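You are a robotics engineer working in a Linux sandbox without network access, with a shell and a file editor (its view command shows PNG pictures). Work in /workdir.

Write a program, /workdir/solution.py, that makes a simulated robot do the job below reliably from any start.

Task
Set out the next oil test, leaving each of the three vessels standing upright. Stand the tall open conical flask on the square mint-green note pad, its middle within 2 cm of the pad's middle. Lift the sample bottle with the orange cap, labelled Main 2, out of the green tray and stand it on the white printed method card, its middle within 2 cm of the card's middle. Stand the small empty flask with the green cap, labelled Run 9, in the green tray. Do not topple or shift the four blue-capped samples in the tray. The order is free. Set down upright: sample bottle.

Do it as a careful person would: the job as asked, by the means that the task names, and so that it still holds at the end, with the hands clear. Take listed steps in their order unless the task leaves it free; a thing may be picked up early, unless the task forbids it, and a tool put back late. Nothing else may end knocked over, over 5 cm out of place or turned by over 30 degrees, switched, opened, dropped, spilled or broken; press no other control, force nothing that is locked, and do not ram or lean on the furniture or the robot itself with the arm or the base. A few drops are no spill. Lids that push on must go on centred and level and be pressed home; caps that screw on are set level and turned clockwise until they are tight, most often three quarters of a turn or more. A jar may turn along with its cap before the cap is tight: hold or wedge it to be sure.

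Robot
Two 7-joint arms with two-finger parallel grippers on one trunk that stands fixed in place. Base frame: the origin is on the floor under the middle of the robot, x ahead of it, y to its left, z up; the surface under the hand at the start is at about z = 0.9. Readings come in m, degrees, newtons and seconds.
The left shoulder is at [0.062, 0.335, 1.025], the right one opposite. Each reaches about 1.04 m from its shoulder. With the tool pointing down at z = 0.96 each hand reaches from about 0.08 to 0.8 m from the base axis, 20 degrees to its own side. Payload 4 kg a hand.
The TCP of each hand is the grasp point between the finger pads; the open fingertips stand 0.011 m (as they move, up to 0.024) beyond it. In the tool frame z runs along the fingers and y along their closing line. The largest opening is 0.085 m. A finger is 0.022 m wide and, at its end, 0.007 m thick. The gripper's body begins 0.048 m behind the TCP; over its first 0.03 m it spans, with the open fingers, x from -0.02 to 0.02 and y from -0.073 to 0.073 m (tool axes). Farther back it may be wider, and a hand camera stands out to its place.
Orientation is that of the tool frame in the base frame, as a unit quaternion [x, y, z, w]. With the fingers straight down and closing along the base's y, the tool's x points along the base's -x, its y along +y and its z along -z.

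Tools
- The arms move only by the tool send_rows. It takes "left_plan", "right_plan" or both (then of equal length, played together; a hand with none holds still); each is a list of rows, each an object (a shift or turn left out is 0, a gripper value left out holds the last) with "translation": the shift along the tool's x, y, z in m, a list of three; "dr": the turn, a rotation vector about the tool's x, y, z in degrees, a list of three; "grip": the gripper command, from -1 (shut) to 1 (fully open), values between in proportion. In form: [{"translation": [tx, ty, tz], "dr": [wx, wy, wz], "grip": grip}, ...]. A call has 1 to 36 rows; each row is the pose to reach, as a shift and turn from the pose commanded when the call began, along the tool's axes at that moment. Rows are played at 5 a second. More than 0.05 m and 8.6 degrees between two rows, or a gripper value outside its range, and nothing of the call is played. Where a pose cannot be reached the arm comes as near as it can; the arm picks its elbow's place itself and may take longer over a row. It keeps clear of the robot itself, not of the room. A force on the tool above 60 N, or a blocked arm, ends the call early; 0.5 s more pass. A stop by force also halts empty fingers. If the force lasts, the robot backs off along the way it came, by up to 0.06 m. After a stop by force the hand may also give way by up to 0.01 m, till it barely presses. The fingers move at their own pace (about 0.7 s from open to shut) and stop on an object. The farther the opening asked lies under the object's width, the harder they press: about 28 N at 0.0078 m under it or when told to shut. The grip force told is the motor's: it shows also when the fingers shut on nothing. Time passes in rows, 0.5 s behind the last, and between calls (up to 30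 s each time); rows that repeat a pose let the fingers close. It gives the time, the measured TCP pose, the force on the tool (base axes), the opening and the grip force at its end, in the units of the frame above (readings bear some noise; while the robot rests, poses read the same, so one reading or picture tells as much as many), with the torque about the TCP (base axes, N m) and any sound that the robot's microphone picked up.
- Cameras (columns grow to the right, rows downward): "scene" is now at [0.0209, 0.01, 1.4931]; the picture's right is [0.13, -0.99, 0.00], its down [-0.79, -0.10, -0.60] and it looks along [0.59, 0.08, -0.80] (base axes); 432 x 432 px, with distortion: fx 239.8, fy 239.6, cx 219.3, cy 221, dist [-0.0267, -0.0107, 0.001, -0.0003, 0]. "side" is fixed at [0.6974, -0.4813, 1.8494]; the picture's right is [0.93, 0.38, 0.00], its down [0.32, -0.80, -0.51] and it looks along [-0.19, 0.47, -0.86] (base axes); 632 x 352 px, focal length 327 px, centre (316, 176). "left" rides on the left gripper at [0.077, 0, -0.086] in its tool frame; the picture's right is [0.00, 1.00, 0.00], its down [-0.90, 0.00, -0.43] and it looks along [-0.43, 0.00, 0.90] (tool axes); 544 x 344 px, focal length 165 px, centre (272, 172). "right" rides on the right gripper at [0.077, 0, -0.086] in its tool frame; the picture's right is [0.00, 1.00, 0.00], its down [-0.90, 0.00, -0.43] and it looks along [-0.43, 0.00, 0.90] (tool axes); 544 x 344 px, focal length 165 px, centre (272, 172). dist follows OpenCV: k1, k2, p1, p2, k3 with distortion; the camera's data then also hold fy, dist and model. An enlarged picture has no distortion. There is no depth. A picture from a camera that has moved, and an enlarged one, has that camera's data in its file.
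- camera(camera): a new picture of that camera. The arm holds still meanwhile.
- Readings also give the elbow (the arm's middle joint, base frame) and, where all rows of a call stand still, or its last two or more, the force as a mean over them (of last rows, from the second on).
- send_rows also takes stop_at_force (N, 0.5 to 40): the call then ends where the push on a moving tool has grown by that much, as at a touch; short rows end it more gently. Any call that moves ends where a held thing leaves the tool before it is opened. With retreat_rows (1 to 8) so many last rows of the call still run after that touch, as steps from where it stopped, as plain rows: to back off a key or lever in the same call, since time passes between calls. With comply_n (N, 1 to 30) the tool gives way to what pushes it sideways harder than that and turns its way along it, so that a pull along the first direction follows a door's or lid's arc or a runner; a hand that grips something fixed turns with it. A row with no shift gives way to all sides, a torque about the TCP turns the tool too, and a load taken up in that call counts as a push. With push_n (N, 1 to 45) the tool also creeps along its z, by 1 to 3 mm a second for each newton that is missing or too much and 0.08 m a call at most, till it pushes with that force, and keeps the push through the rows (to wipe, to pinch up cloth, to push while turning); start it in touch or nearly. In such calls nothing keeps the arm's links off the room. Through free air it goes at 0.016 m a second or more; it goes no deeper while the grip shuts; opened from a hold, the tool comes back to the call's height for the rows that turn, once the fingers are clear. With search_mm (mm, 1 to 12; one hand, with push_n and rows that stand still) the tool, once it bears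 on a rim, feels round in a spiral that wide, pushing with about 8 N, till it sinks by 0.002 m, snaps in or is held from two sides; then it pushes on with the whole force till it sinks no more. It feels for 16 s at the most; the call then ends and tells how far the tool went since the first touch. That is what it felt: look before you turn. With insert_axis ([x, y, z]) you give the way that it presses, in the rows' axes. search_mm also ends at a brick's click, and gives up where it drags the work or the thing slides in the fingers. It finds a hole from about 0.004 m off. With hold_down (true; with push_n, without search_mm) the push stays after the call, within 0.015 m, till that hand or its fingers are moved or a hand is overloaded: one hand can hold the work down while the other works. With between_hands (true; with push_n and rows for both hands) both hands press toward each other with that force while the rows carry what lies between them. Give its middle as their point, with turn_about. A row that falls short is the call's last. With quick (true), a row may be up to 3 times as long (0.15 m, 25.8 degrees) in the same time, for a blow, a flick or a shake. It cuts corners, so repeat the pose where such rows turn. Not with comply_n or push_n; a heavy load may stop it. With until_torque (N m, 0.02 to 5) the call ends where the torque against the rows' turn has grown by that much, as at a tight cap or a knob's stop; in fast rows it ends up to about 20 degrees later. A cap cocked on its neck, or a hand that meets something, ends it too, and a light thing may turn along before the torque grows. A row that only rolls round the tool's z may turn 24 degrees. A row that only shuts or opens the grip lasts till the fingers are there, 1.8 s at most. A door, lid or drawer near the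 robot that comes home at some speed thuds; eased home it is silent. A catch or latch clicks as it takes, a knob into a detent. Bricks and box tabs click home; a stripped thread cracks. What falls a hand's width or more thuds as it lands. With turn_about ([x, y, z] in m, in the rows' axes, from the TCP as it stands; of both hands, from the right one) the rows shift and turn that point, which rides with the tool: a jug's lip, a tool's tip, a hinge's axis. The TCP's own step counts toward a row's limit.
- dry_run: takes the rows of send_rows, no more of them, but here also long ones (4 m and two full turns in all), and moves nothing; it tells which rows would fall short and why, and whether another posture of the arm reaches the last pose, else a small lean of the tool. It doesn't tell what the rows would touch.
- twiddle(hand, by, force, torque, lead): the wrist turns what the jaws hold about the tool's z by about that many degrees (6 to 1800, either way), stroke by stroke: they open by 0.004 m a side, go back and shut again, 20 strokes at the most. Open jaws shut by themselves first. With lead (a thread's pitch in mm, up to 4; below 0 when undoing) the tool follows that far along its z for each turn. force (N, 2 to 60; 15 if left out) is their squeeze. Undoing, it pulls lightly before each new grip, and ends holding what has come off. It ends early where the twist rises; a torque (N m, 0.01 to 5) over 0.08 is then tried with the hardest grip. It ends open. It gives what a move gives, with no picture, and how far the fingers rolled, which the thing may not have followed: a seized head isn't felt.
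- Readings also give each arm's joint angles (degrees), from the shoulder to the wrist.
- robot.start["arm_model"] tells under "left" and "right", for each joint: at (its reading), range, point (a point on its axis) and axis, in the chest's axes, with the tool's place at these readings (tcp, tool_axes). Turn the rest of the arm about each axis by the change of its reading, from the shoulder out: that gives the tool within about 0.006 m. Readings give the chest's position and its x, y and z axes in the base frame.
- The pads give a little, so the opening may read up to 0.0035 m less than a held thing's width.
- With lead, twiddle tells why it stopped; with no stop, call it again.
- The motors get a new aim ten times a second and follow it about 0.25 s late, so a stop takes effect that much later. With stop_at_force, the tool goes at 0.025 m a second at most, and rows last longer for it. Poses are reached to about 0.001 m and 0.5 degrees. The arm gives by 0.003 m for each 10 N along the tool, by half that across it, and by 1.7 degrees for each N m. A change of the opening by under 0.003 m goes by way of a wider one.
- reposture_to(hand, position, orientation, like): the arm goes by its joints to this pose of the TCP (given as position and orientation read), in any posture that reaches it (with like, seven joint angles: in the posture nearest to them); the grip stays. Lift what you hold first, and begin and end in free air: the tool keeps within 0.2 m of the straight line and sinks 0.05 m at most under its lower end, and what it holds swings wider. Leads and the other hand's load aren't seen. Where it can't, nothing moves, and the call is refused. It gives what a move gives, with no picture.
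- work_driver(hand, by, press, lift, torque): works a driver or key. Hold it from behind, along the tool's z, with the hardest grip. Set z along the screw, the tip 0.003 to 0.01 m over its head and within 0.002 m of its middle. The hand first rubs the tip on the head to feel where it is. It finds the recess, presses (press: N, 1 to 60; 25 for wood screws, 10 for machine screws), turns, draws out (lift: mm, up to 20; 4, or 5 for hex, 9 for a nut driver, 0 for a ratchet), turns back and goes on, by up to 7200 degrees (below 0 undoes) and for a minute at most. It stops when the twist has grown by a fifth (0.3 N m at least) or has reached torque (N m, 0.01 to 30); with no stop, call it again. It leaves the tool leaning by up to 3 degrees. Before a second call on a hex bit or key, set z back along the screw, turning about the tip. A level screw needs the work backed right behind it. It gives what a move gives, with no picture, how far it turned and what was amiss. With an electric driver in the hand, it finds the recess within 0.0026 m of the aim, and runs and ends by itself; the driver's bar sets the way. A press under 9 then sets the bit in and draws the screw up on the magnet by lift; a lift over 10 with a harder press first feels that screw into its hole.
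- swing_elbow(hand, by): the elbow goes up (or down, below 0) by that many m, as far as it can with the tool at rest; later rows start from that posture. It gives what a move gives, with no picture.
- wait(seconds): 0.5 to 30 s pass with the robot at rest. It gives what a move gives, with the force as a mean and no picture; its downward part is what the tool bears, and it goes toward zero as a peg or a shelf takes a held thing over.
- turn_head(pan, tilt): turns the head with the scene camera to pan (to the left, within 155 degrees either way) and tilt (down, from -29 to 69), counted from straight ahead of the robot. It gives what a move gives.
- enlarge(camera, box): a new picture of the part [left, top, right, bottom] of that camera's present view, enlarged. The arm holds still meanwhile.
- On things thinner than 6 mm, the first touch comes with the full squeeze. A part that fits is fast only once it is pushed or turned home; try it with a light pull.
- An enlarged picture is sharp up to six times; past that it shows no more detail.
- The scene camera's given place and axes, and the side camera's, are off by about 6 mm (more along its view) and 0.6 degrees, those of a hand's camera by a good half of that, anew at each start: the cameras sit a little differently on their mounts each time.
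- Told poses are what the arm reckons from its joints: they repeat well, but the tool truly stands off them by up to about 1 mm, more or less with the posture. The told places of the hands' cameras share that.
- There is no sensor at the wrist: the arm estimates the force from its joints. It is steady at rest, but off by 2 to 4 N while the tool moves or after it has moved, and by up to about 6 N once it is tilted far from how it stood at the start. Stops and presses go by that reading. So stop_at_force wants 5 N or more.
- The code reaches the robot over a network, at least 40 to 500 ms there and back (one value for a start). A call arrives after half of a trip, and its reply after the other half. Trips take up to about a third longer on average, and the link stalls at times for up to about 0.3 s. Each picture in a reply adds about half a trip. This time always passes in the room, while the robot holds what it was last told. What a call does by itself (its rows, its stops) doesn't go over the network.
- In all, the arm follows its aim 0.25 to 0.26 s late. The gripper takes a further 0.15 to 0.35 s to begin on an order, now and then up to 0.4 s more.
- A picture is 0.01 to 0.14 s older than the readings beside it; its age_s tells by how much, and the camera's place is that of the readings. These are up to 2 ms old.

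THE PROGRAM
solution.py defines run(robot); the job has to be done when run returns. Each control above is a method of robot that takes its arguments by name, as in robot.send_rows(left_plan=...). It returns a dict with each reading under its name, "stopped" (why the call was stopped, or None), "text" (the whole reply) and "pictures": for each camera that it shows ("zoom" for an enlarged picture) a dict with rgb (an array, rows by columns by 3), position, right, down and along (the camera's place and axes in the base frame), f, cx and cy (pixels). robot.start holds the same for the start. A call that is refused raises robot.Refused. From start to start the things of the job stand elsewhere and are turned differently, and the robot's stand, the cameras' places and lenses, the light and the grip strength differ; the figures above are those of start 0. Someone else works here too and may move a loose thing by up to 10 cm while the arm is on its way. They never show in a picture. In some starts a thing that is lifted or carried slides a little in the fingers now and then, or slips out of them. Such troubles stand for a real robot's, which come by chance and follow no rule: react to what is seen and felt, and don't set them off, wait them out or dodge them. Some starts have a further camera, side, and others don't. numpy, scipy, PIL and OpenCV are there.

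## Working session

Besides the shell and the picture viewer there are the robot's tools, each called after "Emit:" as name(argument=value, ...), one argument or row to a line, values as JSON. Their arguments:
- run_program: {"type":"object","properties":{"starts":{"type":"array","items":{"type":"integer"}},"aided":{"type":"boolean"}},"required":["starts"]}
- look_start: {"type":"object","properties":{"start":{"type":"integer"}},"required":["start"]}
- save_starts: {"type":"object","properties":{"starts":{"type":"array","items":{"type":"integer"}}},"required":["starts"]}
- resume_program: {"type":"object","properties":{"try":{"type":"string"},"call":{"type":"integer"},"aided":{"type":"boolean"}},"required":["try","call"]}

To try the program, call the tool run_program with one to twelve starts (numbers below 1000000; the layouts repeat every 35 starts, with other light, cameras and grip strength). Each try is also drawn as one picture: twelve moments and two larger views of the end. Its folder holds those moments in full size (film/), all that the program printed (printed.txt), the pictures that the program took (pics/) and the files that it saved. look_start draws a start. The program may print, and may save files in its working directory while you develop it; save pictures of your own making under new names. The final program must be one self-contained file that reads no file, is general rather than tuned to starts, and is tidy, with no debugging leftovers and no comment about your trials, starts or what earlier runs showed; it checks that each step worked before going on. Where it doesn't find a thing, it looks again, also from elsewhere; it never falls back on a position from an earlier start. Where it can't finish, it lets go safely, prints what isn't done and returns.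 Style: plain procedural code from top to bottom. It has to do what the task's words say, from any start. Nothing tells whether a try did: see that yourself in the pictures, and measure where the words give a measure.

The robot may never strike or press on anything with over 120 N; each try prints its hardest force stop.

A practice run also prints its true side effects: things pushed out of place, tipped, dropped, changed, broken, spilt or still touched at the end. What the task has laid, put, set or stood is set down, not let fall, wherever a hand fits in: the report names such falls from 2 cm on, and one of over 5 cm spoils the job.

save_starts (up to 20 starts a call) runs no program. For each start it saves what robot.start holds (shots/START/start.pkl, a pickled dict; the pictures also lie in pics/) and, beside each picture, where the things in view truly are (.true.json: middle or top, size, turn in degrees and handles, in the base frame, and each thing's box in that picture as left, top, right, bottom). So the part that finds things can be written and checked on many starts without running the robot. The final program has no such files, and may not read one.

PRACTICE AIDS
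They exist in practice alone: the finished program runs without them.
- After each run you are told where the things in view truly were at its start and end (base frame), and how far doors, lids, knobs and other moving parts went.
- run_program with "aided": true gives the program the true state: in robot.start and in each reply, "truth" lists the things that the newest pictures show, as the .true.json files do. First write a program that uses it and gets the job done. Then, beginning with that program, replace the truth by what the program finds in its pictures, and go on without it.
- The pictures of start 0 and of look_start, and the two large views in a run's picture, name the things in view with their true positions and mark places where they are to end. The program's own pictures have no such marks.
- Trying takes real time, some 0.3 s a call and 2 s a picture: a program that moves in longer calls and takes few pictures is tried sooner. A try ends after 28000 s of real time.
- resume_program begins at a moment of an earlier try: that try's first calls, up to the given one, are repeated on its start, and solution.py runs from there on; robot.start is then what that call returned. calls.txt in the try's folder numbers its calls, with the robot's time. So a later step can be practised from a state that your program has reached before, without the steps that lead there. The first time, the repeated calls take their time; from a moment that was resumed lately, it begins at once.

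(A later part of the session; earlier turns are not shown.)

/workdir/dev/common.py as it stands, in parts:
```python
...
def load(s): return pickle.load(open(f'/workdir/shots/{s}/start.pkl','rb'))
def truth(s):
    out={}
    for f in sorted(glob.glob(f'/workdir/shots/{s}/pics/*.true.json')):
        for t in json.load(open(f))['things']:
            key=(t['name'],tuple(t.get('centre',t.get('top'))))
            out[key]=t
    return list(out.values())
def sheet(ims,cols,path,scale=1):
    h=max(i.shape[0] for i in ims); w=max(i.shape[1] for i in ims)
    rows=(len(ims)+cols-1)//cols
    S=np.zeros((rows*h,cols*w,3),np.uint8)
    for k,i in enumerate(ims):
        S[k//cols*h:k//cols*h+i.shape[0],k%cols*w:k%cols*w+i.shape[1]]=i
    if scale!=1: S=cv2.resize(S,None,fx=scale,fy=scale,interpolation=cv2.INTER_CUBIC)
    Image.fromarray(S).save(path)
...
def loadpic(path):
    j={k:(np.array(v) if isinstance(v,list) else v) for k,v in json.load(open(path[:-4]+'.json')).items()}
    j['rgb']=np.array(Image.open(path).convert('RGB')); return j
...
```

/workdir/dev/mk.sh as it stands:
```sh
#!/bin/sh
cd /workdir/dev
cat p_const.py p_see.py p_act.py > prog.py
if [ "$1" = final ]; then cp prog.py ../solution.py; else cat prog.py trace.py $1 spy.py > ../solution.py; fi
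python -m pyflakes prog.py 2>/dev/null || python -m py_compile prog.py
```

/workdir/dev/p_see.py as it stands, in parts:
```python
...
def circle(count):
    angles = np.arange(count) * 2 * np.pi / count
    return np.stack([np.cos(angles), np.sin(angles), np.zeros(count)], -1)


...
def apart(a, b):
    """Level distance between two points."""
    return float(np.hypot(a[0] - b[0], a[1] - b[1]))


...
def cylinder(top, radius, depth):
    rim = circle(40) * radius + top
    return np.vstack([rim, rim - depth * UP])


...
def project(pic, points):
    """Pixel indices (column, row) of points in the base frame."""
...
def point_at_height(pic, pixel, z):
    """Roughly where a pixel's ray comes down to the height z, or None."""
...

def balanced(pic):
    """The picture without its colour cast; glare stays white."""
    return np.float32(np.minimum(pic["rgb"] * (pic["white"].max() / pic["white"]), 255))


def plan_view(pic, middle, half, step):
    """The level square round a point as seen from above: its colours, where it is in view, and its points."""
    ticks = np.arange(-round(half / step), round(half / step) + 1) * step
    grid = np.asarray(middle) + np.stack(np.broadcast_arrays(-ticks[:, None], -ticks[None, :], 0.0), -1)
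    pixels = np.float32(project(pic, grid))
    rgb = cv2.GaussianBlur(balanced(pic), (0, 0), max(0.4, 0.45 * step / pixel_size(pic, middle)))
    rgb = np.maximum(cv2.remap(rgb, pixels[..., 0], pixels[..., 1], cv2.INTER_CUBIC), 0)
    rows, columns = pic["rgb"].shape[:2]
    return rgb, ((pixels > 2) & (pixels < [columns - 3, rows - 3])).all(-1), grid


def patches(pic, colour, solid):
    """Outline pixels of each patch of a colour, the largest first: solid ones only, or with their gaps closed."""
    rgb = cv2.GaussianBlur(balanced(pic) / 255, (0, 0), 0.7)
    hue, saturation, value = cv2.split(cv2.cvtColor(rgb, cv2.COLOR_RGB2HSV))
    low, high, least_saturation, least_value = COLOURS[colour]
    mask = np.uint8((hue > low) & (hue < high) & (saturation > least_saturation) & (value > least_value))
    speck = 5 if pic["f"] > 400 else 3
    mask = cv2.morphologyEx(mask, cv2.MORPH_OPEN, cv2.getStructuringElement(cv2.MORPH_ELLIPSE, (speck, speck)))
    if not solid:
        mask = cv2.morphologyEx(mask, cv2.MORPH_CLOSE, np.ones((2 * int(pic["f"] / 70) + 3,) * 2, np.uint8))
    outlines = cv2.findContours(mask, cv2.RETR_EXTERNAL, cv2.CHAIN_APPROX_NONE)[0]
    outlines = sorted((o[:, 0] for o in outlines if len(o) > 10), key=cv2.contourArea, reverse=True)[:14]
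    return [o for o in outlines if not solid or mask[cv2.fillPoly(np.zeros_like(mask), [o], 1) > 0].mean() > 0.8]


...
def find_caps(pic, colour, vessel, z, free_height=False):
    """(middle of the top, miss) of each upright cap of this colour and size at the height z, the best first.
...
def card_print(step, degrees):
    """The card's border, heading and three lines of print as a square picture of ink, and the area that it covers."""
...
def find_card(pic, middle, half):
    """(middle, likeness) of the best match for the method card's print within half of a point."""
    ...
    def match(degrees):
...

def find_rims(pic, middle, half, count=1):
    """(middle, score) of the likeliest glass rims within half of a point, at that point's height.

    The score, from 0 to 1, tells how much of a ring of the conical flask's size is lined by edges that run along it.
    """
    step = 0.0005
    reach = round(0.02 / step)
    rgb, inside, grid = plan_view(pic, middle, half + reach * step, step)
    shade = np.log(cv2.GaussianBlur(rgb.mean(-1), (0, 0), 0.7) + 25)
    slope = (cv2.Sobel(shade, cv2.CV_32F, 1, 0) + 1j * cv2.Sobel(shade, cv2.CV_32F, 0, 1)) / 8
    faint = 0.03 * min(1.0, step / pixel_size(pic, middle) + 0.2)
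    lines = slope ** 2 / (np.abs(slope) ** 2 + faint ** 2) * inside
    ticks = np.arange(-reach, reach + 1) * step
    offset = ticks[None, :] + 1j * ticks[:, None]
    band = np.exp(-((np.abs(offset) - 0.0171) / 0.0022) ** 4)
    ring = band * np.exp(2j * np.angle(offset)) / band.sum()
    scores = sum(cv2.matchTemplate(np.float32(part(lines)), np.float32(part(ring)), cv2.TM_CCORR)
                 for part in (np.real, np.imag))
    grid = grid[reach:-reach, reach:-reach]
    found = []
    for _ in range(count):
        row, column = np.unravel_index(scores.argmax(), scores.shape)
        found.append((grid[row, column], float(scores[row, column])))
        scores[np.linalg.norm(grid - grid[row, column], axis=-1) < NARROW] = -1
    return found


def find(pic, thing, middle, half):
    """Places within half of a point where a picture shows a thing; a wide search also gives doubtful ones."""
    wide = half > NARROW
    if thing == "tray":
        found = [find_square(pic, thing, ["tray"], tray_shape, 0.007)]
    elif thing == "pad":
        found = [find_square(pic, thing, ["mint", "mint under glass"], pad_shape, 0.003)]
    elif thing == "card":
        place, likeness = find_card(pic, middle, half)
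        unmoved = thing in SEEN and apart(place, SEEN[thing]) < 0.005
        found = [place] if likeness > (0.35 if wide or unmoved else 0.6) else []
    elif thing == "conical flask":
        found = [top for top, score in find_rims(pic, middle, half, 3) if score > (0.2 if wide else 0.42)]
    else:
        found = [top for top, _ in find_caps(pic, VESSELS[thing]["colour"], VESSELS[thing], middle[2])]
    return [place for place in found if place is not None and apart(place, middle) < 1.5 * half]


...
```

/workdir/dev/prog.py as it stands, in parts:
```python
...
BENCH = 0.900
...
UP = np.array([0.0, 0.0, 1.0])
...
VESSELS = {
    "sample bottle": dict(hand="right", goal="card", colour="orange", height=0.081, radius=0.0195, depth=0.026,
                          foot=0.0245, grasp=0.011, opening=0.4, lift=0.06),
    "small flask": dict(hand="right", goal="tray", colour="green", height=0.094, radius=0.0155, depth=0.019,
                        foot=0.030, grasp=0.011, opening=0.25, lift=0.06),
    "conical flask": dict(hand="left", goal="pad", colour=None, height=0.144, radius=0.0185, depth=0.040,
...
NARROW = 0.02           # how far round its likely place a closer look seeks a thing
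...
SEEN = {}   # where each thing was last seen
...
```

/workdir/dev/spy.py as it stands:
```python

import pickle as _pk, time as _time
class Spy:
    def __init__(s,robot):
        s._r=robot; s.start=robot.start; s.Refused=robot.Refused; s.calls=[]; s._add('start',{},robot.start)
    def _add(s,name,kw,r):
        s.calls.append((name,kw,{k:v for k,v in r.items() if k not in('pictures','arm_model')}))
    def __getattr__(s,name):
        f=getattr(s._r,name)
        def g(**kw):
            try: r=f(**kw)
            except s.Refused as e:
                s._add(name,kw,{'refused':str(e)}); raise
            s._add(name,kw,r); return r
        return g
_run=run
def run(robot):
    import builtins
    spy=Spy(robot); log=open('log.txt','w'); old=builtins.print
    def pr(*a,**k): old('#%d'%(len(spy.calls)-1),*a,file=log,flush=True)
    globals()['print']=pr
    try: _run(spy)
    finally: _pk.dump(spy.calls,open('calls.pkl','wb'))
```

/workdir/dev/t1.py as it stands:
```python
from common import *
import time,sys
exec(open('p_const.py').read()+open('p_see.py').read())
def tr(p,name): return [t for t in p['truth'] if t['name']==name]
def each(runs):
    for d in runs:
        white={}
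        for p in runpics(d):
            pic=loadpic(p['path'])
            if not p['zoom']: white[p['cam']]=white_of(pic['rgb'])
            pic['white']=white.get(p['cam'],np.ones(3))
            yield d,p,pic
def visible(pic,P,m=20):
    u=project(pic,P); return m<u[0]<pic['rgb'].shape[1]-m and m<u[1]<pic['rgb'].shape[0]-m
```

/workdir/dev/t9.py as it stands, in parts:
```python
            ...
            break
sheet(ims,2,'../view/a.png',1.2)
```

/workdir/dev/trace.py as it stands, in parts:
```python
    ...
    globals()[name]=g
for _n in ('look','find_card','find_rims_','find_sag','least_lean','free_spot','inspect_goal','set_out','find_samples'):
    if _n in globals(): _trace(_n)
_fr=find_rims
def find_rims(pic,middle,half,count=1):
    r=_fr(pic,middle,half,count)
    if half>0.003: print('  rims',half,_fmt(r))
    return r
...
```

```bash
cd /workdir/dev; cat > tc.py <<'E'
exec(open('t1.py').read())
# card dataset
import pickle
D=[]
for d in sorted(glob.glob('../runs/00[567]_*')):
    for _,p,pic in each([d]):
        if p['cam']!='right': continue
        c=tr(p,'method card'); b=tr(p,'sample bottle')
        if '005' not in d and not p['zoom']: continue
        s=int(d.split('start')[1])%35; card=np.array([t for t in truth(s) if t['name']=='method card'][0]['centre'])
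        if c: card=np.array(c[0]['centre'])
        vis=all(visible(pic,card+0.05*q,0) for q in circle(4))
        if pic['position'][2]<1.14: continue
        if vis and c:
            bs=[np.array(t['centre']) for t in b if apart(t['centre'],card)<0.025]
            kind='free' if not bs else 'on' if bs[0][2]<0.945 else 'held'
        elif not any(visible(pic,card+0.03*q,0) for q in circle(4)): kind='none'
        else: continue
        D.append((d[8:],p['n'],kind,card,p['path'],pic['white']))
import collections,random
random.seed(1)
G=collections.defaultdict(list)
for x in D: G[x[0],x[2]].append(x)
D=sum([random.sample(v,min(len(v),2 if k[0].startswith('005') else 10)) for k,v in G.items()],[])
print(collections.Counter(x[2] for x in D)); pickle.dump(D,open('cardset.pkl','wb'))
E
python tc.py
cat > tc2.py <<'E'
exec(open('t1.py').read())
for f in sys.argv[1:]: exec(open(f).read())
import pickle,collections
from multiprocessing import Pool
cv2.setNumThreads(1)
D=pickle.load(open('cardset.pkl','rb'))
def one(x):
    d,n,kind,card,path,white=x
    pic=loadpic(path); pic['white']=white
    m=card+[0.02,-0.02,0] if kind!='none' else point_at_height(pic,np.array([272,172]),0.9)
    if m is None: return None
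    place,l=find_card(pic,m,0.09)
    return d,n,kind,round(l,2),round(apart(place,card)*1e3)
with Pool(2) as P: R=[r for r in P.map(one,D) if r]
for k in ('free','on','held','none'):
    r=[x for x in R if x[2]==k]
    good=sorted([x for x in r if x[4]<10],key=lambda x:x[3]); bad=sorted([x for x in r if x[4]>=10],key=lambda x:-x[3])
    print(k,len(r),'good',np.percentile([x[3] for x in good],[0,10,50,100]) if good else '',[x[:2] for x in good[:3]],'bad',len(bad),[(x[0],x[1],x[3]) for x in bad[:5]])
E
time python tc2.py
```

```text
Counter({'none': 70, 'on': 70, 'held': 63, 'free': 47})
free 47 good [0.29  0.507 0.72  0.89 ] [('005_start11', 17), ('005_start9', 27), ('005_start3', 48)] bad 7 [('007_start1', 19, 0.49), ('006_start1', 19, 0.48), ('005_start1', 11, 0.47), ('005_start6', 31, 0.43), ('005_start3', 11, 0.4)]
on 70 good [0.4   0.578 0.665 0.77 ] [('006_start1', 438), ('006_start1', 467), ('007_start1', 541)] bad 20 [('005_start10', 51, 0.64), ('005_start8', 51, 0.57), ('005_start3', 77, 0.47), ('005_start6', 61, 0.47), ('005_start9', 61, 0.47)]
held 63 good [0.4   0.48  0.595 0.67 ] [('005_start7', 36), ('005_start3', 53), ('007_start5', 75)] bad 9 [('005_start11', 33, 0.41), ('005_start5', 33, 0.39), ('005_start5', 37, 0.38), ('005_start1', 36, 0.36), ('005_start1', 33, 0.36)]
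none 70 good  [] bad 70 [('007_start7', 114, 0.48), ('007_start1', 41, 0.46), ('007_start1', 146, 0.46), ('006_start1', 145, 0.44), ('006_start1', 61, 0.44)]
real	0m54.021s
user	1m42.407s
sys	0m2.624s
```

```bash
cd /workdir/dev; cat > v1.py <<'E'
def ink_map(pic, middle, half, step):
    """Fine dark marks on the bench, where they could show (not in glare or under a thing), and the map's points."""
    bottle = VESSELS["sample bottle"]
    pic = dict(pic, rgb=pic["rgb"].copy())
    for top, _ in find_caps(pic, "orange", bottle, BENCH + bottle["height"])[:1]:
        body = cylinder(top - 0.02 * UP, bottle["foot"] + 0.002, bottle["height"] - 0.02)
        cv2.fillConvexPoly(pic["rgb"], cv2.convexHull(np.int32(project(pic, body))), 0)
    rgb, inside, grid = plan_view(pic, middle, half, step / 4)
    grey = plan_view(dict(pic, white=np.ones(3)), middle, half, step / 4)[0][...,pic["white"].argmin()]
    paper = cv2.morphologyEx(grey, cv2.MORPH_CLOSE, np.ones((9, 9), np.uint8))
    soft = cv2.blur(rgb, (5, 5))
    plain = inside & (soft.max(-1) > 70) & (soft.max(-1) - soft.min(-1) < 0.25 * soft.max(-1))
    glare = cv2.erode(grey, np.ones((GL, GL), np.uint8)) > 249
    shown = cv2.erode(np.float32(cv2.morphologyEx(np.uint8(plain),cv2.MORPH_CLOSE,np.ones((9,9),np.uint8))), np.ones((9, 9), np.uint8)) * ~glare
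    ink = np.float32(np.clip((paper - grey) / (paper + 10) - 0.02, 0, 0.12)) * shown
    ink = cv2.GaussianBlur(ink, (0, 0), 0.0015 * 4 / step) * shown
    return ink[::4, ::4].copy(), shown[::4, ::4].copy(), grid[::4, ::4]
GL=5
E
echo 'GL=21' > v2.py; python tc2.py v1.py; python tc2.py v1.py v2.py
```

```text
free 47 good [0.29 0.53 0.81 0.91] [('005_start11', 17), ('005_start9', 27), ('005_start6', 31)] bad 2 [('005_start1', 11, 0.47), ('005_start8', 11, 0.45)]
on 70 good [0.54 0.6  0.67 0.79] [('006_start1', 375), ('007_start1', 234), ('007_start1', 539)] bad 9 [('005_start10', 51, 0.6), ('005_start8', 51, 0.52), ('005_start7', 61, 0.49), ('005_start3', 77, 0.47), ('005_start6', 61, 0.47)]
held 63 good [0.42 0.53 0.63 0.69] [('005_start1', 36), ('005_start10', 33), ('007_start5', 75)] bad 7 [('005_start11', 33, 0.4), ('005_start5', 37, 0.39), ('005_start5', 33, 0.38), ('005_start1', 33, 0.37), ('005_start11', 36, 0.36)]
none 70 good  [] bad 70 [('007_start7', 114, 0.5), ('007_start1', 41, 0.46), ('007_start1', 146, 0.46), ('007_start7', 318, 0.46), ('006_start1', 145, 0.45)]
free 47 good [0.29  0.534 0.81  0.91 ] [('005_start11', 17), ('005_start9', 27), ('005_start6', 31)] bad 2 [('005_start1', 11, 0.43), ('005_start8', 11, 0.4)]
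on 70 good [0.53 0.6  0.67 0.79] [('007_start1', 234), ('006_start1', 375), ('007_start1', 539)] bad 9 [('005_start10', 51, 0.6), ('005_start8', 51, 0.52), ('005_start7', 61, 0.49), ('005_start3', 77, 0.47), ('005_start6', 61, 0.47)]
held 63 good [0.47  0.535 0.63  0.69 ] [('007_start5', 75), ('007_start5', 73), ('005_start1', 36)] bad 7 [('005_start1', 33, 0.45), ('005_start11', 33, 0.4), ('005_start11', 36, 0.39), ('005_start5', 37, 0.39), ('005_start5', 33, 0.38)]
none 70 good  [] bad 70 [('006_start1', 145, 0.51), ('007_start7', 114, 0.5), ('006_start1', 401, 0.49), ('006_start1', 61, 0.49), ('007_start1', 47, 0.47)]
```

```bash
cd /workdir/dev; cat > tc3.py <<'E'
exec(open('t1.py').read()); exec(open('v1.py').read()); GL=15
import pickle
D=pickle.load(open('cardset.pkl','rb'))
want=[('005_start10', 51),('005_start7', 61),('005_start11', 33),('005_start1', 11),('005_start11', 17),('007_start1', 234),('007_start7', 114),('006_start1', 145),('007_start5', 75)]
ims=[]
for d,n,kind,card,path,white in D:
    if (d,n) in want:
        pic=loadpic(path); pic['white']=white
        m=card+[0.02,-0.02,0] if kind!='none' else point_at_height(pic,np.array([272,172]),0.9)
        place,l=find_card(pic,m,0.09)
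        im=pic['rgb'].copy(); cv2.circle(im,tuple(np.int32(project(pic,place)).tolist()),5,(255,0,0),2); cv2.putText(im,f'{d} {n} {kind} {l:.2f}',(2,14),0,0.6,(255,0,255))
        ink,shown,grid=ink_map(pic,m,0.17,0.002)
        a=np.stack([255-ink*3000]*3,-1).clip(0,255); a[shown==0]=(100,100,200)
        ims.append(np.hstack([im,cv2.resize(np.uint8(a),(344,344))]))
sheet(ims,2,'../view/a.png',0.8)
E
python tc3.py
```

```text
(no output)
```

View /workdir/view/a.png

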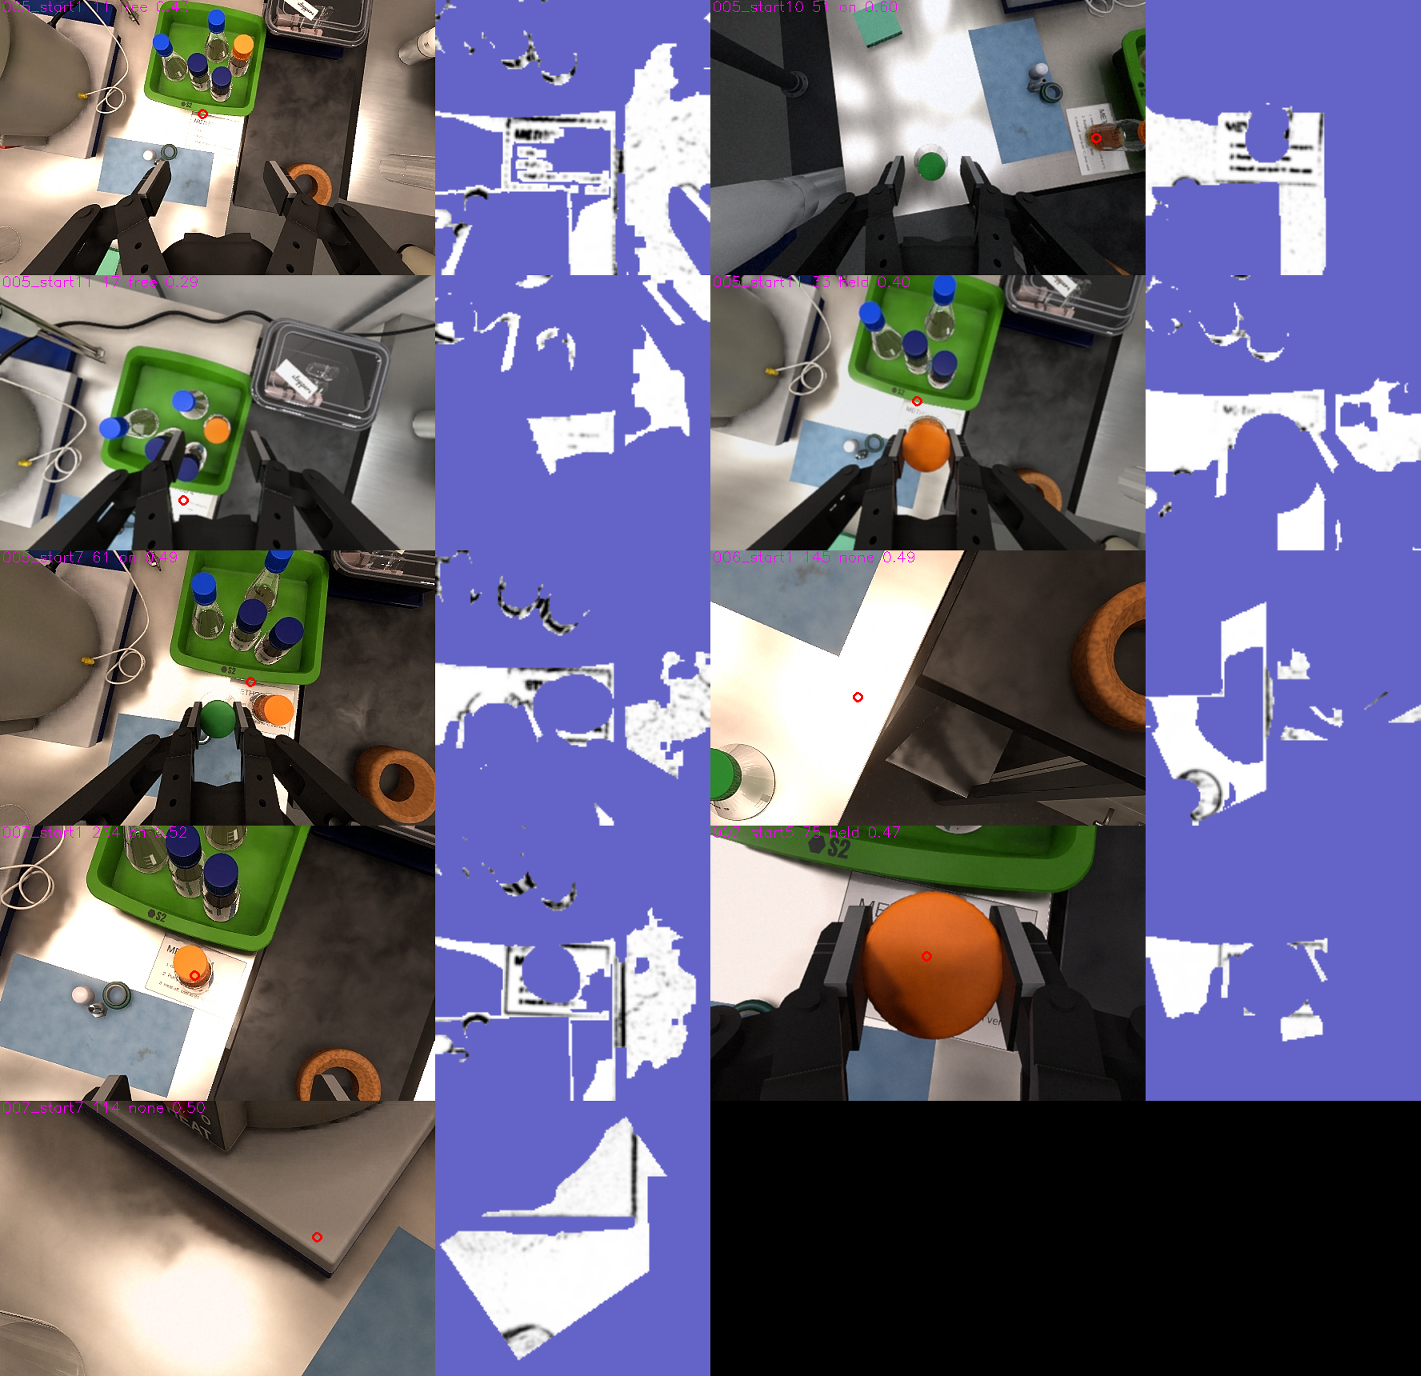

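```bash
cd /workdir/dev; python - <<'E'
s=open('p_see.py').read()
def rep(a,b):
    global s
    assert s.count(a)==1,a
    s=s.replace(a,b)
def between(a,b,new):
    global s
    i=s.index(a); j=s.index(b,i); s=s[:i]+new+s[j:]
between('def balanced(','def plan_view(','''def balanced(rgb, white):
    """Colours without their cast; glare stays white."""
    return np.float32(np.minimum(rgb * (white.max() / white), 255))


''')
rep('cv2.GaussianBlur(balanced(pic), (0, 0), max(','cv2.GaussianBlur(np.float32(pic["rgb"]), (0, 0), max(')
rep('cv2.GaussianBlur(balanced(pic) / 255,','cv2.GaussianBlur(balanced(pic["rgb"], pic["white"]) / 255,')
rep('''def patches(''','''def peaks(scores, grid):
    """(point, score) of the three best separate places on a map."""
    found = []
    for _ in range(3):
        best = np.unravel_index(scores.argmax(), scores.shape)
        found.append((grid[best], float(scores[best])))
        scores = np.where(np.linalg.norm(grid - grid[best], axis=-1) < NARROW, -1, scores)
    return found


def patches(''')
between('def ink_map(','def find_rims(','''def ink_map(pic, middle, half, step):
    """Fine dark marks on the bench, where they could show (not in glare or under a thing), and the map's points."""
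    bottle = VESSELS["sample bottle"]
    pic = dict(pic, rgb=pic["rgb"].copy())
    for top, _ in find_caps(pic, "orange", bottle, BENCH + bottle["height"])[:1]:
        body = cylinder(top - 0.02 * UP, bottle["foot"] + 0.002, bottle["height"] - 0.02)
        cv2.fillConvexPoly(pic["rgb"], cv2.convexHull(np.int32(project(pic, body))), 0)
    rgb, inside, grid = plan_view(pic, middle, half, step / 4)
    stroke = np.ones((9, 9), np.uint8)
    grey = rgb[..., pic["white"].argmin()]
    paper = cv2.morphologyEx(grey, cv2.MORPH_CLOSE, stroke)
    soft = cv2.blur(balanced(rgb, pic["white"]), (5, 5))
    plain = np.uint8(inside & (soft.max(-1) > 70) & (soft.min(-1) > 0.75 * soft.max(-1)))
    glare = cv2.erode(grey, np.ones((11, 11), np.uint8)) > 249
    shown = np.float32(cv2.erode(cv2.morphologyEx(plain, cv2.MORPH_CLOSE, stroke), stroke) * ~glare)
    ink = np.float32(np.clip((paper - grey) / (paper + 10) - 0.02, 0, 0.12)) * shown
    ink = cv2.GaussianBlur(ink, (0, 0), 0.0015 * 4 / step) * shown
    return ink[::4, ::4].copy(), shown[::4, ::4].copy(), grid[::4, ::4]


def find_cards(pic, middle, half):
    """(middle, likeness) of the best matches for the method card's print within half of a point."""
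    step = 0.002
    ink, shown, grid = ink_map(pic, middle, half + 0.08, step)
    best = -1
    for degrees in range(0, 360, 3):
        marks, area = card_print(step, degrees)
        count, ink_sum, ink_squares, mark_sum, mark_squares, both = (
            cv2.matchTemplate(image, pattern, cv2.TM_CCORR) for image, pattern in
            ((shown, area), (ink, area), (ink ** 2, area), (shown, marks), (shown, marks ** 2), (ink, marks)))
        count = np.maximum(count, 1)
        spread = np.maximum(ink_squares - ink_sum ** 2 / count, 0) + count * 0.002 ** 2
        spread *= np.maximum(mark_squares - mark_sum ** 2 / count, 1)
        best = np.maximum(best, (both - ink_sum * mark_sum / count) / np.sqrt(spread) * (count / area.sum()) ** 0.3)
    reach = len(marks) // 2
    return peaks(best, grid[reach:-reach, reach:-reach])


''')
rep('def find_rims(pic, middle, half, count=1):','def find_rims(pic, middle, half):')
between('    grid = grid[reach:-reach, reach:-reach]\n    found = []','def find(','''    return peaks(scores, grid[reach:-reach, reach:-reach])


''')
between('        place, likeness = find_card(','    elif thing == "conical','''        found = [place for place, likeness in find_cards(pic, middle, half)
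                 if likeness > (0.35 if wide or apart(place, SEEN.get(thing, (0, 0))) < 0.005 else 0.6)]
''')
rep('find_rims(pic, middle, half, 3)','find_rims(pic, middle, half)')
open('p_see.py','w').write(s)
t=open('trace.py').read()
t=t.replace("'find_card',","'find_cards',").replace("def find_rims(pic,middle,half,count=1):\n    r=_fr(pic,middle,half,count)","def find_rims(pic,middle,half):\n    r=_fr(pic,middle,half)")
open('trace.py','w').write(t)
E
sed -i 's/place,l=find_card(pic,m,0.09)/place,l=find_cards(pic,m,0.09)[0]/' tc2.py; sed -i "s/^D=pickle.load(open('cardset.pkl','rb'))/D=[x for x in pickle.load(open('cardset.pkl','rb')) if 'zoom' in x[4]]/" tc2.py; python tc2.py; ./mk.sh
```

```text
free 29 good [0.72  0.768 0.84  0.91 ] [('005_start8', 12), ('006_start1', 19), ('007_start1', 19)] bad 0 []
on 55 good [0.51  0.584 0.66  0.79 ] [('007_start1', 234), ('006_start1', 119), ('006_start1', 375)] bad 0 []
held 43 good [0.47 0.57 0.65 0.69] [('007_start5', 75), ('007_start5', 73), ('007_start5', 444)] bad 0 []
none 68 good  [] bad 68 [('007_start7', 114, 0.5), ('006_start1', 145, 0.49), ('006_start1', 401, 0.46), ('007_start1', 41, 0.46), ('007_start1', 146, 0.46)]
```

```bash
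cd /workdir/dev; python - <<'E'
s=open('p_see.py').read()
a='''        found = [place for place, likeness in find_cards(pic, middle, half)
                 if likeness > (0.35 if wide or apart(place, SEEN.get(thing, (0, 0))) < 0.005 else 0.6)]
'''
b='''        found = [place for place, likeness in find_cards(pic, middle, half)
                 if likeness > (0.35 if wide else least_likeness(place))]
'''
assert a in s
s=s.replace(a,b)
s=s.replace('''def find_rims(''','''def least_likeness(place):
    """Near to where the card was last seen, a weaker match will do: the bottle may hide much of it."""
    return min(0.6, 0.33 + 8 * apart(place, SEEN["card"])) if "card" in SEEN else 0.6


def find_rims(''')
open('p_see.py','w').write(s)
E
./mk.sh
cat > rep.py <<'E'
import sys,glob,pickle,re,numpy as np
from common import truth
for d in sorted(sum([glob.glob('../runs/'+a+'_*') for a in sys.argv[1:]],[]),key=lambda d:(d[:11],int(d.split('start')[1]))):
    try: L=open(d+'/log.txt').read().splitlines()
    except Exception: continue
    print('==',d[8:],'calls',L[-1].split()[0],'grasps',sum('least_lean' in l for l in L),'leans',[l.split()[-1] for l in L if 'least_lean' in l])
    for l in L:
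        if re.match(r'#\d+ (sample bottle|small flask|conical flask):',l) or 'Not done' in l: print('   ',l[:150])
        elif ' follow ' in l and 'stopped' in l and 'force on the tool changed' not in l: print('   ',l[:190])
        elif re.match(r'#\d+ look .*-> None',l) and not ('0.020' in l and '0.9] 0.02' in l and 'card' not in l): print('     ',l[:100])
E
```

```text
(no output)
```

Emit:
run_program(
  starts=[1,2,3,4,6,8],
  aided=true,
)

```text
start 1: the program ran to its end; ended at 565 s after 515 calls; force stops 0; side effects: bottle c tipped; bottle c was dropped, not set down; picture: runs/008_start1/film.png
truly, at the start (base frame, m): conical flask middle [0.288, 0.232, 0.972], turned -27.0 degrees; mint note pad middle [0.286, -0.01, 0.904], turned -5.0 degrees; sample bottle middle [0.812, -0.246, 0.942], turned -135.0 degrees; method card middle [0.636, -0.213, 0.9], turned -93.0 degrees; sample flask middle [0.33, -0.2, 0.945], turned -90.0 degrees; green tray top [0.805, -0.169, 0.903], turned -90.0 degrees; sample flask middle [0.778, -0.095, 0.949], turned -132.0 degrees; sample flask middle [0.843, -0.187, 0.949], turned -128.0 degrees; sample bottle middle [0.76, -0.164, 0.942], turned -128.0 degrees; sample bottle middle [0.742, -0.215, 0.942], turned -140.0 degrees; boiling flask middle [0.676, 0.188, 1.081], turned -90.0 degrees; mantle heat switch middle [0.538, 0.177, 0.964], turned to -0.0 degrees (shut 0.0, open 24.0); steel elbow middle [0.676, 0.22, 1.216], turned -90.0 degrees; stirrer dial middle [0.531, 0.232, 0.965], turned to 0.0 degrees (shut 0.0, open 270.0); screw cap middle [0.33, -0.2, 0.985], turned -90.0 degrees; heating mantle middle [0.684, 0.205, 0.999], turned -90.0 degrees
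truly, at the end (base frame, m): conical flask middle [0.29, -0.011, 0.98], turned -60.0 degrees; mint note pad middle [0.286, -0.01, 0.904], turned -5.0 degrees; sample bottle middle [0.828, -0.235, 0.927], turned -111.0 degrees; method card middle [0.636, -0.213, 0.9], turned -93.0 degrees; sample flask middle [0.859, -0.114, 0.949], turned -151.0 degrees; green tray top [0.806, -0.169, 0.903], turned -90.0 degrees; sample flask middle [0.779, -0.095, 0.949], turned -132.0 degrees; sample flask middle [0.844, -0.186, 0.949], turned -128.0 degrees; sample bottle middle [0.761, -0.164, 0.942], turned -128.0 degrees; sample bottle middle [0.742, -0.215, 0.942], turned -140.0 degrees; stirrer dial middle [0.531, 0.232, 0.965], turned to 0.0 degrees (shut 0.0, open 270.0); joint clamp lock screw middle [0.622, 0.388, 1.134], turned to 0.0 degrees (shut 0.0, open 180.0); cork ring middle [0.55, -0.45, 0.915], turned -90.0 degrees; black joint clamp middle [0.63, 0.41, 1.133], turned to 0.0 degrees (shut 0.0, open 100.0); mantle heat switch middle [0.538, 0.177, 0.964], turned to -0.0 degrees (shut 0.0, open 24.0); big flange clamp middle [0.663, 0.262, 1.243], turned to -0.0 degrees (shut 0.0, open 60.0)
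truly, parts that move: mantle heat switch turns from 0 (shut) to 24 (open) degrees: -0 at the start, -0 to -0 on the way, -0 at the end; stirrer dial turns from 0 (shut) to 270 (open) degrees: 0 at the start, 0 to 0 on the way, 0 at the end; big flange clamp turns from 0 (shut) to 60 (open) degrees: -0 at the start, -0 to -0 on the way, -0 at the end; black joint clamp turns from 0 (shut) to 100 (open) degrees: 0 at the start, 0 to 0 on the way, 0 at the end; joint clamp lock screw turns from 0 (shut) to 180 (open) degrees: 0 at the start, 0 to 0 on the way, 0 at the end

start 2: the program ran to its end; ended at 222 s after 231 calls; force stops 0; side effects: none; picture: runs/008_start2/film.png
truly, at the start (base frame, m): conical flask middle [0.29, 0.306, 0.972], turned -157.0 degrees; mint note pad middle [0.293, 0.045, 0.904], turned 142.0 degrees; sample bottle middle [0.812, -0.246, 0.942], turned -135.0 degrees; method card middle [0.636, -0.213, 0.9], turned -93.0 degrees; sample flask middle [0.33, -0.2, 0.945], turned -90.0 degrees; green tray top [0.805, -0.169, 0.903], turned -90.0 degrees; sample flask middle [0.778, -0.095, 0.949], turned -132.0 degrees; sample flask middle [0.843, -0.187, 0.949], turned -128.0 degrees; sample bottle middle [0.76, -0.164, 0.942], turned -128.0 degrees; sample bottle middle [0.742, -0.215, 0.942], turned -140.0 degrees; screw cap middle [0.33, -0.2, 0.985], turned -90.0 degrees; mantle heat switch middle [0.538, 0.177, 0.964], turned to -0.0 degrees (shut 0.0, open 24.0); stirrer dial middle [0.531, 0.232, 0.965], turned to 0.0 degrees (shut 0.0, open 270.0); blue shop towel middle [0.52, -0.093, 0.9], its own corners [[0.448, 0.04, 0.902], [0.456, -0.23, 0.9], [0.591, -0.226, 0.9], [0.583, 0.044, 0.9]],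 100% lying open; steel hose barb middle [0.545, -0.099, 0.914], turned -90.0 degrees; centring ring middle [0.573, -0.116, 0.905], turned -90.0 degrees
truly, at the end (base frame, m): conical flask middle [0.294, 0.045, 0.98], turned -177.0 degrees; mint note pad middle [0.293, 0.045, 0.904], turned 141.0 degrees; sample bottle middle [0.637, -0.211, 0.939], turned -140.0 degrees; method card middle [0.637, -0.213, 0.9], turned -93.0 degrees; sample flask middle [0.86, -0.118, 0.949], turned -139.0 degrees; green tray top [0.806, -0.169, 0.903], turned -90.0 degrees; sample flask middle [0.779, -0.095, 0.949], turned -132.0 degrees; sample flask middle [0.844, -0.187, 0.949], turned -128.0 degrees; sample bottle middle [0.761, -0.164, 0.942], turned -128.0 degrees; sample bottle middle [0.743, -0.215, 0.942], turned -140.0 degrees; stirrer dial middle [0.531, 0.232, 0.965], turned to 0.0 degrees (shut 0.0, open 270.0); joint clamp lock screw middle [0.622, 0.388, 1.134], turned to 0.0 degrees (shut 0.0, open 180.0); cork ring middle [0.55, -0.45, 0.915], turned -90.0 degrees; black joint clamp middle [0.63, 0.41, 1.133], turned to 0.0 degrees (shut 0.0, open 100.0); mantle heat switch middle [0.538, 0.177, 0.964], turned to -0.0 degrees (shut 0.0, open 24.0); big flange clamp middle [0.663, 0.262, 1.243], turned to -0.0 degrees (shut 0.0, open 60.0)
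truly, parts that move: mantle heat switch turns from 0 (shut) to 24 (open) degrees: -0 at the start, -0 to -0 on the way, -0 at the end; stirrer dial turns from 0 (shut) to 270 (open) degrees: 0 at the start, 0 to 0 on the way, 0 at the end; black joint clamp turns from 0 (shut) to 100 (open) degrees: 0 at the start, 0 to 0 on the way, 0 at the end; big flange clamp turns from 0 (shut) to 60 (open) degrees: -0 at the start, -0 to -0 on the way, -0 at the end; joint clamp lock screw turns from 0 (shut) to 180 (open) degrees: 0 at the start, 0 to 0 on the way, 0 at the end

start 3: the program ran to its end; ended at 150 s after 188 calls; force stops 0; side effects: none; picture: runs/008_start3/film.png
truly, at the start (base frame, m): conical flask middle [0.319, 0.325, 0.972], turned 163.0 degrees; mint note pad middle [0.358, -0.093, 0.904], turned 163.0 degrees; sample bottle middle [0.812, -0.246, 0.942], turned -135.0 degrees; method card middle [0.636, -0.214, 0.9], turned -93.0 degrees; sample flask middle [0.33, -0.2, 0.945], turned -90.0 degrees; green tray top [0.805, -0.169, 0.903], turned -90.0 degrees; sample flask middle [0.778, -0.095, 0.949], turned -132.0 degrees; sample flask middle [0.843, -0.187, 0.949], turned -128.0 degrees; sample bottle middle [0.76, -0.164, 0.942], turned -128.0 degrees; sample bottle middle [0.742, -0.215, 0.942], turned -140.0 degrees; screw cap middle [0.33, -0.2, 0.985], turned -90.0 degrees; mantle heat switch middle [0.538, 0.176, 0.964], turned to -0.0 degrees (shut 0.0, open 24.0); stirrer dial middle [0.531, 0.231, 0.965], turned to 0.0 degrees (shut 0.0, open 270.0); steel elbow middle [0.676, 0.22, 1.216], turned -90.0 degrees; blue shop towel middle [0.52, -0.093, 0.9], its own corners [[0.448, 0.04, 0.902],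 [0.456, -0.23, 0.9], [0.591, -0.226, 0.9], [0.583, 0.044, 0.9]], 100% lying open; cork ring middle [0.55, -0.45, 0.915], turned -90.0 degrees
truly, at the end (base frame, m): conical flask middle [0.359, -0.092, 0.98], turned 113.0 degrees; mint note pad middle [0.358, -0.093, 0.904], turned 163.0 degrees; sample bottle middle [0.636, -0.213, 0.939], turned -130.0 degrees; method card middle [0.636, -0.214, 0.9], turned -93.0 degrees; sample flask middle [0.858, -0.114, 0.949], turned -152.0 degrees; green tray top [0.805, -0.169, 0.903], turned -90.0 degrees; sample flask middle [0.778, -0.095, 0.949], turned -132.0 degrees; sample flask middle [0.843, -0.187, 0.949], turned -128.0 degrees; sample bottle middle [0.76, -0.164, 0.942], turned -128.0 degrees; sample bottle middle [0.742, -0.215, 0.942], turned -140.0 degrees; stirrer dial middle [0.531, 0.231, 0.965], turned to 0.0 degrees (shut 0.0, open 270.0); joint clamp lock screw middle [0.622, 0.387, 1.134], turned to 0.0 degrees (shut 0.0, open 180.0); cork ring middle [0.55, -0.45, 0.915], turned -90.0 degrees; black joint clamp middle [0.63, 0.41, 1.133], turned to 0.0 degrees (shut 0.0, open 100.0); big flange clamp middle [0.663, 0.262, 1.243], turned to -0.0 degrees (shut 0.0, open 60.0); steel elbow middle [0.676, 0.22, 1.216], turned -90.0 degrees
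truly, parts that move: mantle heat switch turns from 0 (shut) to 24 (open) degrees: -0 at the start, -0 to -0 on the way, -0 at the end; stirrer dial turns from 0 (shut) to 270 (open) degrees: 0 at the start, 0 to 0 on the way, 0 at the end; black joint clamp turns from 0 (shut) to 100 (open) degrees: 0 at the start, 0 to 0 on the way, 0 at the end; big flange clamp turns from 0 (shut) to 60 (open) degrees: -0 at the start, -0 to -0 on the way, -0 at the end; joint clamp lock screw turns from 0 (shut) to 180 (open) degrees: 0 at the start, 0 to 0 on the way, 0 at the end

start 4: the program ran to its end; ended at 139 s after 195 calls; force stops 0; side effects: none; picture: runs/008_start4/film.png
truly, at the start (base frame, m): conical flask middle [0.315, 0.161, 0.972], turned -23.0 degrees; mint note pad middle [0.287, -0.019, 0.904], turned 58.0 degrees; sample bottle middle [0.812, -0.246, 0.942], turned -135.0 degrees; method card middle [0.636, -0.214, 0.9], turned -93.0 degrees; sample flask middle [0.33, -0.2, 0.945], turned -90.0 degrees; green tray top [0.805, -0.169, 0.903], turned -90.0 degrees; sample flask middle [0.778, -0.095, 0.949], turned -132.0 degrees; sample flask middle [0.843, -0.187, 0.949], turned -128.0 degrees; sample bottle middle [0.76, -0.164, 0.942], turned -128.0 degrees; sample bottle middle [0.742, -0.215, 0.942], turned -140.0 degrees; screw cap middle [0.33, -0.2, 0.985], turned -90.0 degrees; mantle heat switch middle [0.538, 0.176, 0.964], turned to -0.0 degrees (shut 0.0, open 24.0); stirrer dial middle [0.531, 0.231, 0.965], turned to 0.0 degrees (shut 0.0, open 270.0); blue shop towel middle [0.52, -0.093, 0.9], its own corners [[0.448, 0.04, 0.902], [0.456, -0.23, 0.9], [0.591, -0.226, 0.9], [0.583, 0.044, 0.9]],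 100% lying open; boiling flask middle [0.676, 0.187, 1.081], turned -90.0 degrees; white blanking plug middle [0.557, -0.073, 0.911], turned -90.0 degrees
truly, at the end (base frame, m): conical flask middle [0.288, -0.019, 0.98], turned -44.0 degrees; mint note pad middle [0.287, -0.019, 0.904], turned 58.0 degrees; sample bottle middle [0.636, -0.215, 0.939], turned -130.0 degrees; method card middle [0.637, -0.214, 0.9], turned -93.0 degrees; sample flask middle [0.853, -0.115, 0.949], turned -141.0 degrees; green tray top [0.805, -0.169, 0.903], turned -90.0 degrees; sample flask middle [0.778, -0.095, 0.949], turned -132.0 degrees; sample flask middle [0.843, -0.187, 0.949], turned -128.0 degrees; sample bottle middle [0.76, -0.164, 0.942], turned -128.0 degrees; sample bottle middle [0.742, -0.215, 0.942], turned -140.0 degrees; stirrer dial middle [0.531, 0.231, 0.965], turned to 0.0 degrees (shut 0.0, open 270.0); cork ring middle [0.55, -0.45, 0.915], turned -90.0 degrees; black joint clamp middle [0.63, 0.41, 1.133], turned to 0.0 degrees (shut 0.0, open 100.0); mantle heat switch middle [0.538, 0.176, 0.964], turned to -0.0 degrees (shut 0.0, open 24.0); big flange clamp middle [0.663, 0.262, 1.243], turned to -0.0 degrees (shut 0.0, open 60.0); steel elbow middle [0.676, 0.22, 1.216], turned -90.0 degrees
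truly, parts that move: mantle heat switch turns from 0 (shut) to 24 (open) degrees: -0 at the start, -0 to -0 on the way, -0 at the end; stirrer dial turns from 0 (shut) to 270 (open) degrees: 0 at the start, 0 to 0 on the way, 0 at the end; big flange clamp turns from 0 (shut) to 60 (open) degrees: -0 at the start, -0 to -0 on the way, -0 at the end; black joint clamp turns from 0 (shut) to 100 (open) degrees: 0 at the start, 0 to 0 on the way, 0 at the end; joint clamp lock screw turns from 0 (shut) to 180 (open) degrees: 0 at the start, 0 to 0 on the way, 0 at the end

start 6: the program ran to its end; ended at 172 s after 205 calls; force stops 0; side effects: none; picture: runs/008_start6/film.png
truly, at the start (base frame, m): conical flask middle [0.402, 0.166, 0.972], turned -14.0 degrees; mint note pad middle [0.377, 0.019, 0.904], turned 175.0 degrees; sample bottle middle [0.812, -0.196, 0.942], turned -135.0 degrees; method card middle [0.636, -0.164, 0.9], turned -93.0 degrees; sample flask middle [0.33, -0.15, 0.945], turned -90.0 degrees; green tray top [0.805, -0.119, 0.903], turned -90.0 degrees; sample flask middle [0.778, -0.045, 0.949], turned -132.0 degrees; sample flask middle [0.843, -0.137, 0.949], turned -128.0 degrees; sample bottle middle [0.76, -0.114, 0.942], turned -128.0 degrees; sample bottle middle [0.742, -0.165, 0.942], turned -140.0 degrees; screw cap middle [0.33, -0.15, 0.985], turned -90.0 degrees; mantle heat switch middle [0.538, 0.226, 0.964], turned to -0.0 degrees (shut 0.0, open 24.0); stirrer dial middle [0.531, 0.281, 0.965], turned to 0.0 degrees (shut 0.0, open 270.0); cork ring middle [0.55, -0.4, 0.915], turned -90.0 degrees; steel hose barb middle [0.545, -0.049, 0.914], turned -90.0 degrees; blue shop towel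 middle [0.52, -0.043, 0.9], its own corners [[0.448, 0.09, 0.902], [0.456, -0.18, 0.9], [0.591, -0.176, 0.9], [0.583, 0.094, 0.9]], 100% lying open
truly, at the end (base frame, m): conical flask middle [0.375, 0.019, 0.98], turned -40.0 degrees; mint note pad middle [0.377, 0.019, 0.904], turned 175.0 degrees; sample bottle middle [0.635, -0.16, 0.939], turned -129.0 degrees; method card middle [0.636, -0.164, 0.9], turned -93.0 degrees; sample flask middle [0.855, -0.063, 0.949], turned -146.0 degrees; green tray top [0.805, -0.119, 0.903], turned -90.0 degrees; sample flask middle [0.778, -0.045, 0.949], turned -132.0 degrees; sample flask middle [0.843, -0.137, 0.949], turned -128.0 degrees; sample bottle middle [0.76, -0.114, 0.942], turned -128.0 degrees; sample bottle middle [0.742, -0.165, 0.942], turned -140.0 degrees; stirrer dial middle [0.531, 0.281, 0.965], turned to 0.0 degrees (shut 0.0, open 270.0); mantle heat switch middle [0.538, 0.226, 0.964], turned to -0.0 degrees (shut 0.0, open 24.0); cork ring middle [0.55, -0.4, 0.915], turned -90.0 degrees; big flange clamp middle [0.663, 0.312, 1.243], turned to -0.0 degrees (shut 0.0, open 60.0); black joint clamp middle [0.63, 0.46, 1.133], turned to 0.0 degrees (shut 0.0, open 100.0); lab beaker middle [0.63, -0.62, 0.947], turned -60.0 degrees
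truly, parts that move: mantle heat switch turns from 0 (shut) to 24 (open) degrees: -0 at the start, -0 to -0 on the way, -0 at the end; stirrer dial turns from 0 (shut) to 270 (open) degrees: 0 at the start, 0 to 0 on the way, 0 at the end; joint clamp lock screw turns from 0 (shut) to 180 (open) degrees: 0 at the start, 0 to 0 on the way, 0 at the end; big flange clamp turns from 0 (shut) to 60 (open) degrees: -0 at the start, -0 to -0 on the way, -0 at the end; black joint clamp turns from 0 (shut) to 100 (open) degrees: 0 at the start, 0 to 0 on the way, 0 at the end

start 8: the program ran to its end; ended at 169 s after 230 calls; force stops 0; side effects: none; picture: runs/008_start8/film.png
truly, at the start (base frame, m): conical flask middle [0.368, 0.258, 0.972], turned 35.0 degrees; mint note pad middle [0.397, 0.037, 0.904], turned -149.0 degrees; sample bottle middle [0.862, -0.296, 0.942], turned -135.0 degrees; method card middle [0.686, -0.264, 0.9], turned -93.0 degrees; sample flask middle [0.38, -0.25, 0.945], turned -90.0 degrees; sample flask middle [0.828, -0.145, 0.949], turned -132.0 degrees; sample flask middle [0.893, -0.237, 0.949], turned -128.0 degrees; sample bottle middle [0.81, -0.214, 0.942], turned -128.0 degrees; sample bottle middle [0.792, -0.265, 0.942], turned -140.0 degrees; screw cap middle [0.38, -0.25, 0.985], turned -90.0 degrees; mantle heat switch middle [0.588, 0.126, 0.964], turned to -0.0 degrees (shut 0.0, open 24.0); stirrer dial middle [0.581, 0.181, 0.965], turned to 0.0 degrees (shut 0.0, open 270.0); steel elbow middle [0.726, 0.17, 1.216], turned -90.0 degrees; big flange clamp middle [0.713, 0.212, 1.243], turned to -0.0 degrees (shut 0.0, open 60.0); boiling flask middle [0.726, 0.137, 1.081], turned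 -90.0 degrees; heating mantle middle [0.734, 0.155, 0.999], turned -90.0 degrees
truly, at the end (base frame, m): conical flask middle [0.4, 0.035, 0.98], turned 16.0 degrees; mint note pad middle [0.397, 0.037, 0.904], turned -149.0 degrees; sample bottle middle [0.684, -0.268, 0.939], turned -142.0 degrees; method card middle [0.687, -0.263, 0.9], turned -92.0 degrees; sample flask middle [0.901, -0.166, 0.949], turned -142.0 degrees; sample flask middle [0.828, -0.145, 0.949], turned -132.0 degrees; sample flask middle [0.893, -0.237, 0.949], turned -128.0 degrees; sample bottle middle [0.81, -0.214, 0.942], turned -128.0 degrees; sample bottle middle [0.792, -0.265, 0.942], turned -140.0 degrees; cork ring middle [0.6, -0.5, 0.915], turned -90.0 degrees; stirrer dial middle [0.581, 0.181, 0.965], turned to 0.0 degrees (shut 0.0, open 270.0); black joint clamp middle [0.68, 0.36, 1.133], turned to 0.0 degrees (shut 0.0, open 100.0); mantle heat switch middle [0.588, 0.126, 0.964], turned to -0.0 degrees (shut 0.0, open 24.0); big flange clamp middle [0.713, 0.212, 1.243], turned to -0.0 degrees (shut 0.0, open 60.0); receiving flask middle [0.717, 0.357, 1.059], turned -90.0 degrees; steel elbow middle [0.726, 0.17, 1.216], turned -90.0 degrees
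truly, parts that move: mantle heat switch turns from 0 (shut) to 24 (open) degrees: -0 at the start, -0 to -0 on the way, -0 at the end; stirrer dial turns from 0 (shut) to 270 (open) degrees: 0 at the start, 0 to 0 on the way, 0 at the end; big flange clamp turns from 0 (shut) to 60 (open) degrees: -0 at the start, -0 to -0 on the way, -0 at the end; joint clamp lock screw turns from 0 (shut) to 180 (open) degrees: 0 at the start, 0 to 0 on the way, 0 at the end; black joint clamp turns from 0 (shut) to 100 (open) degrees: 0 at the start, 0 to 0 on the way, 0 at the end
```

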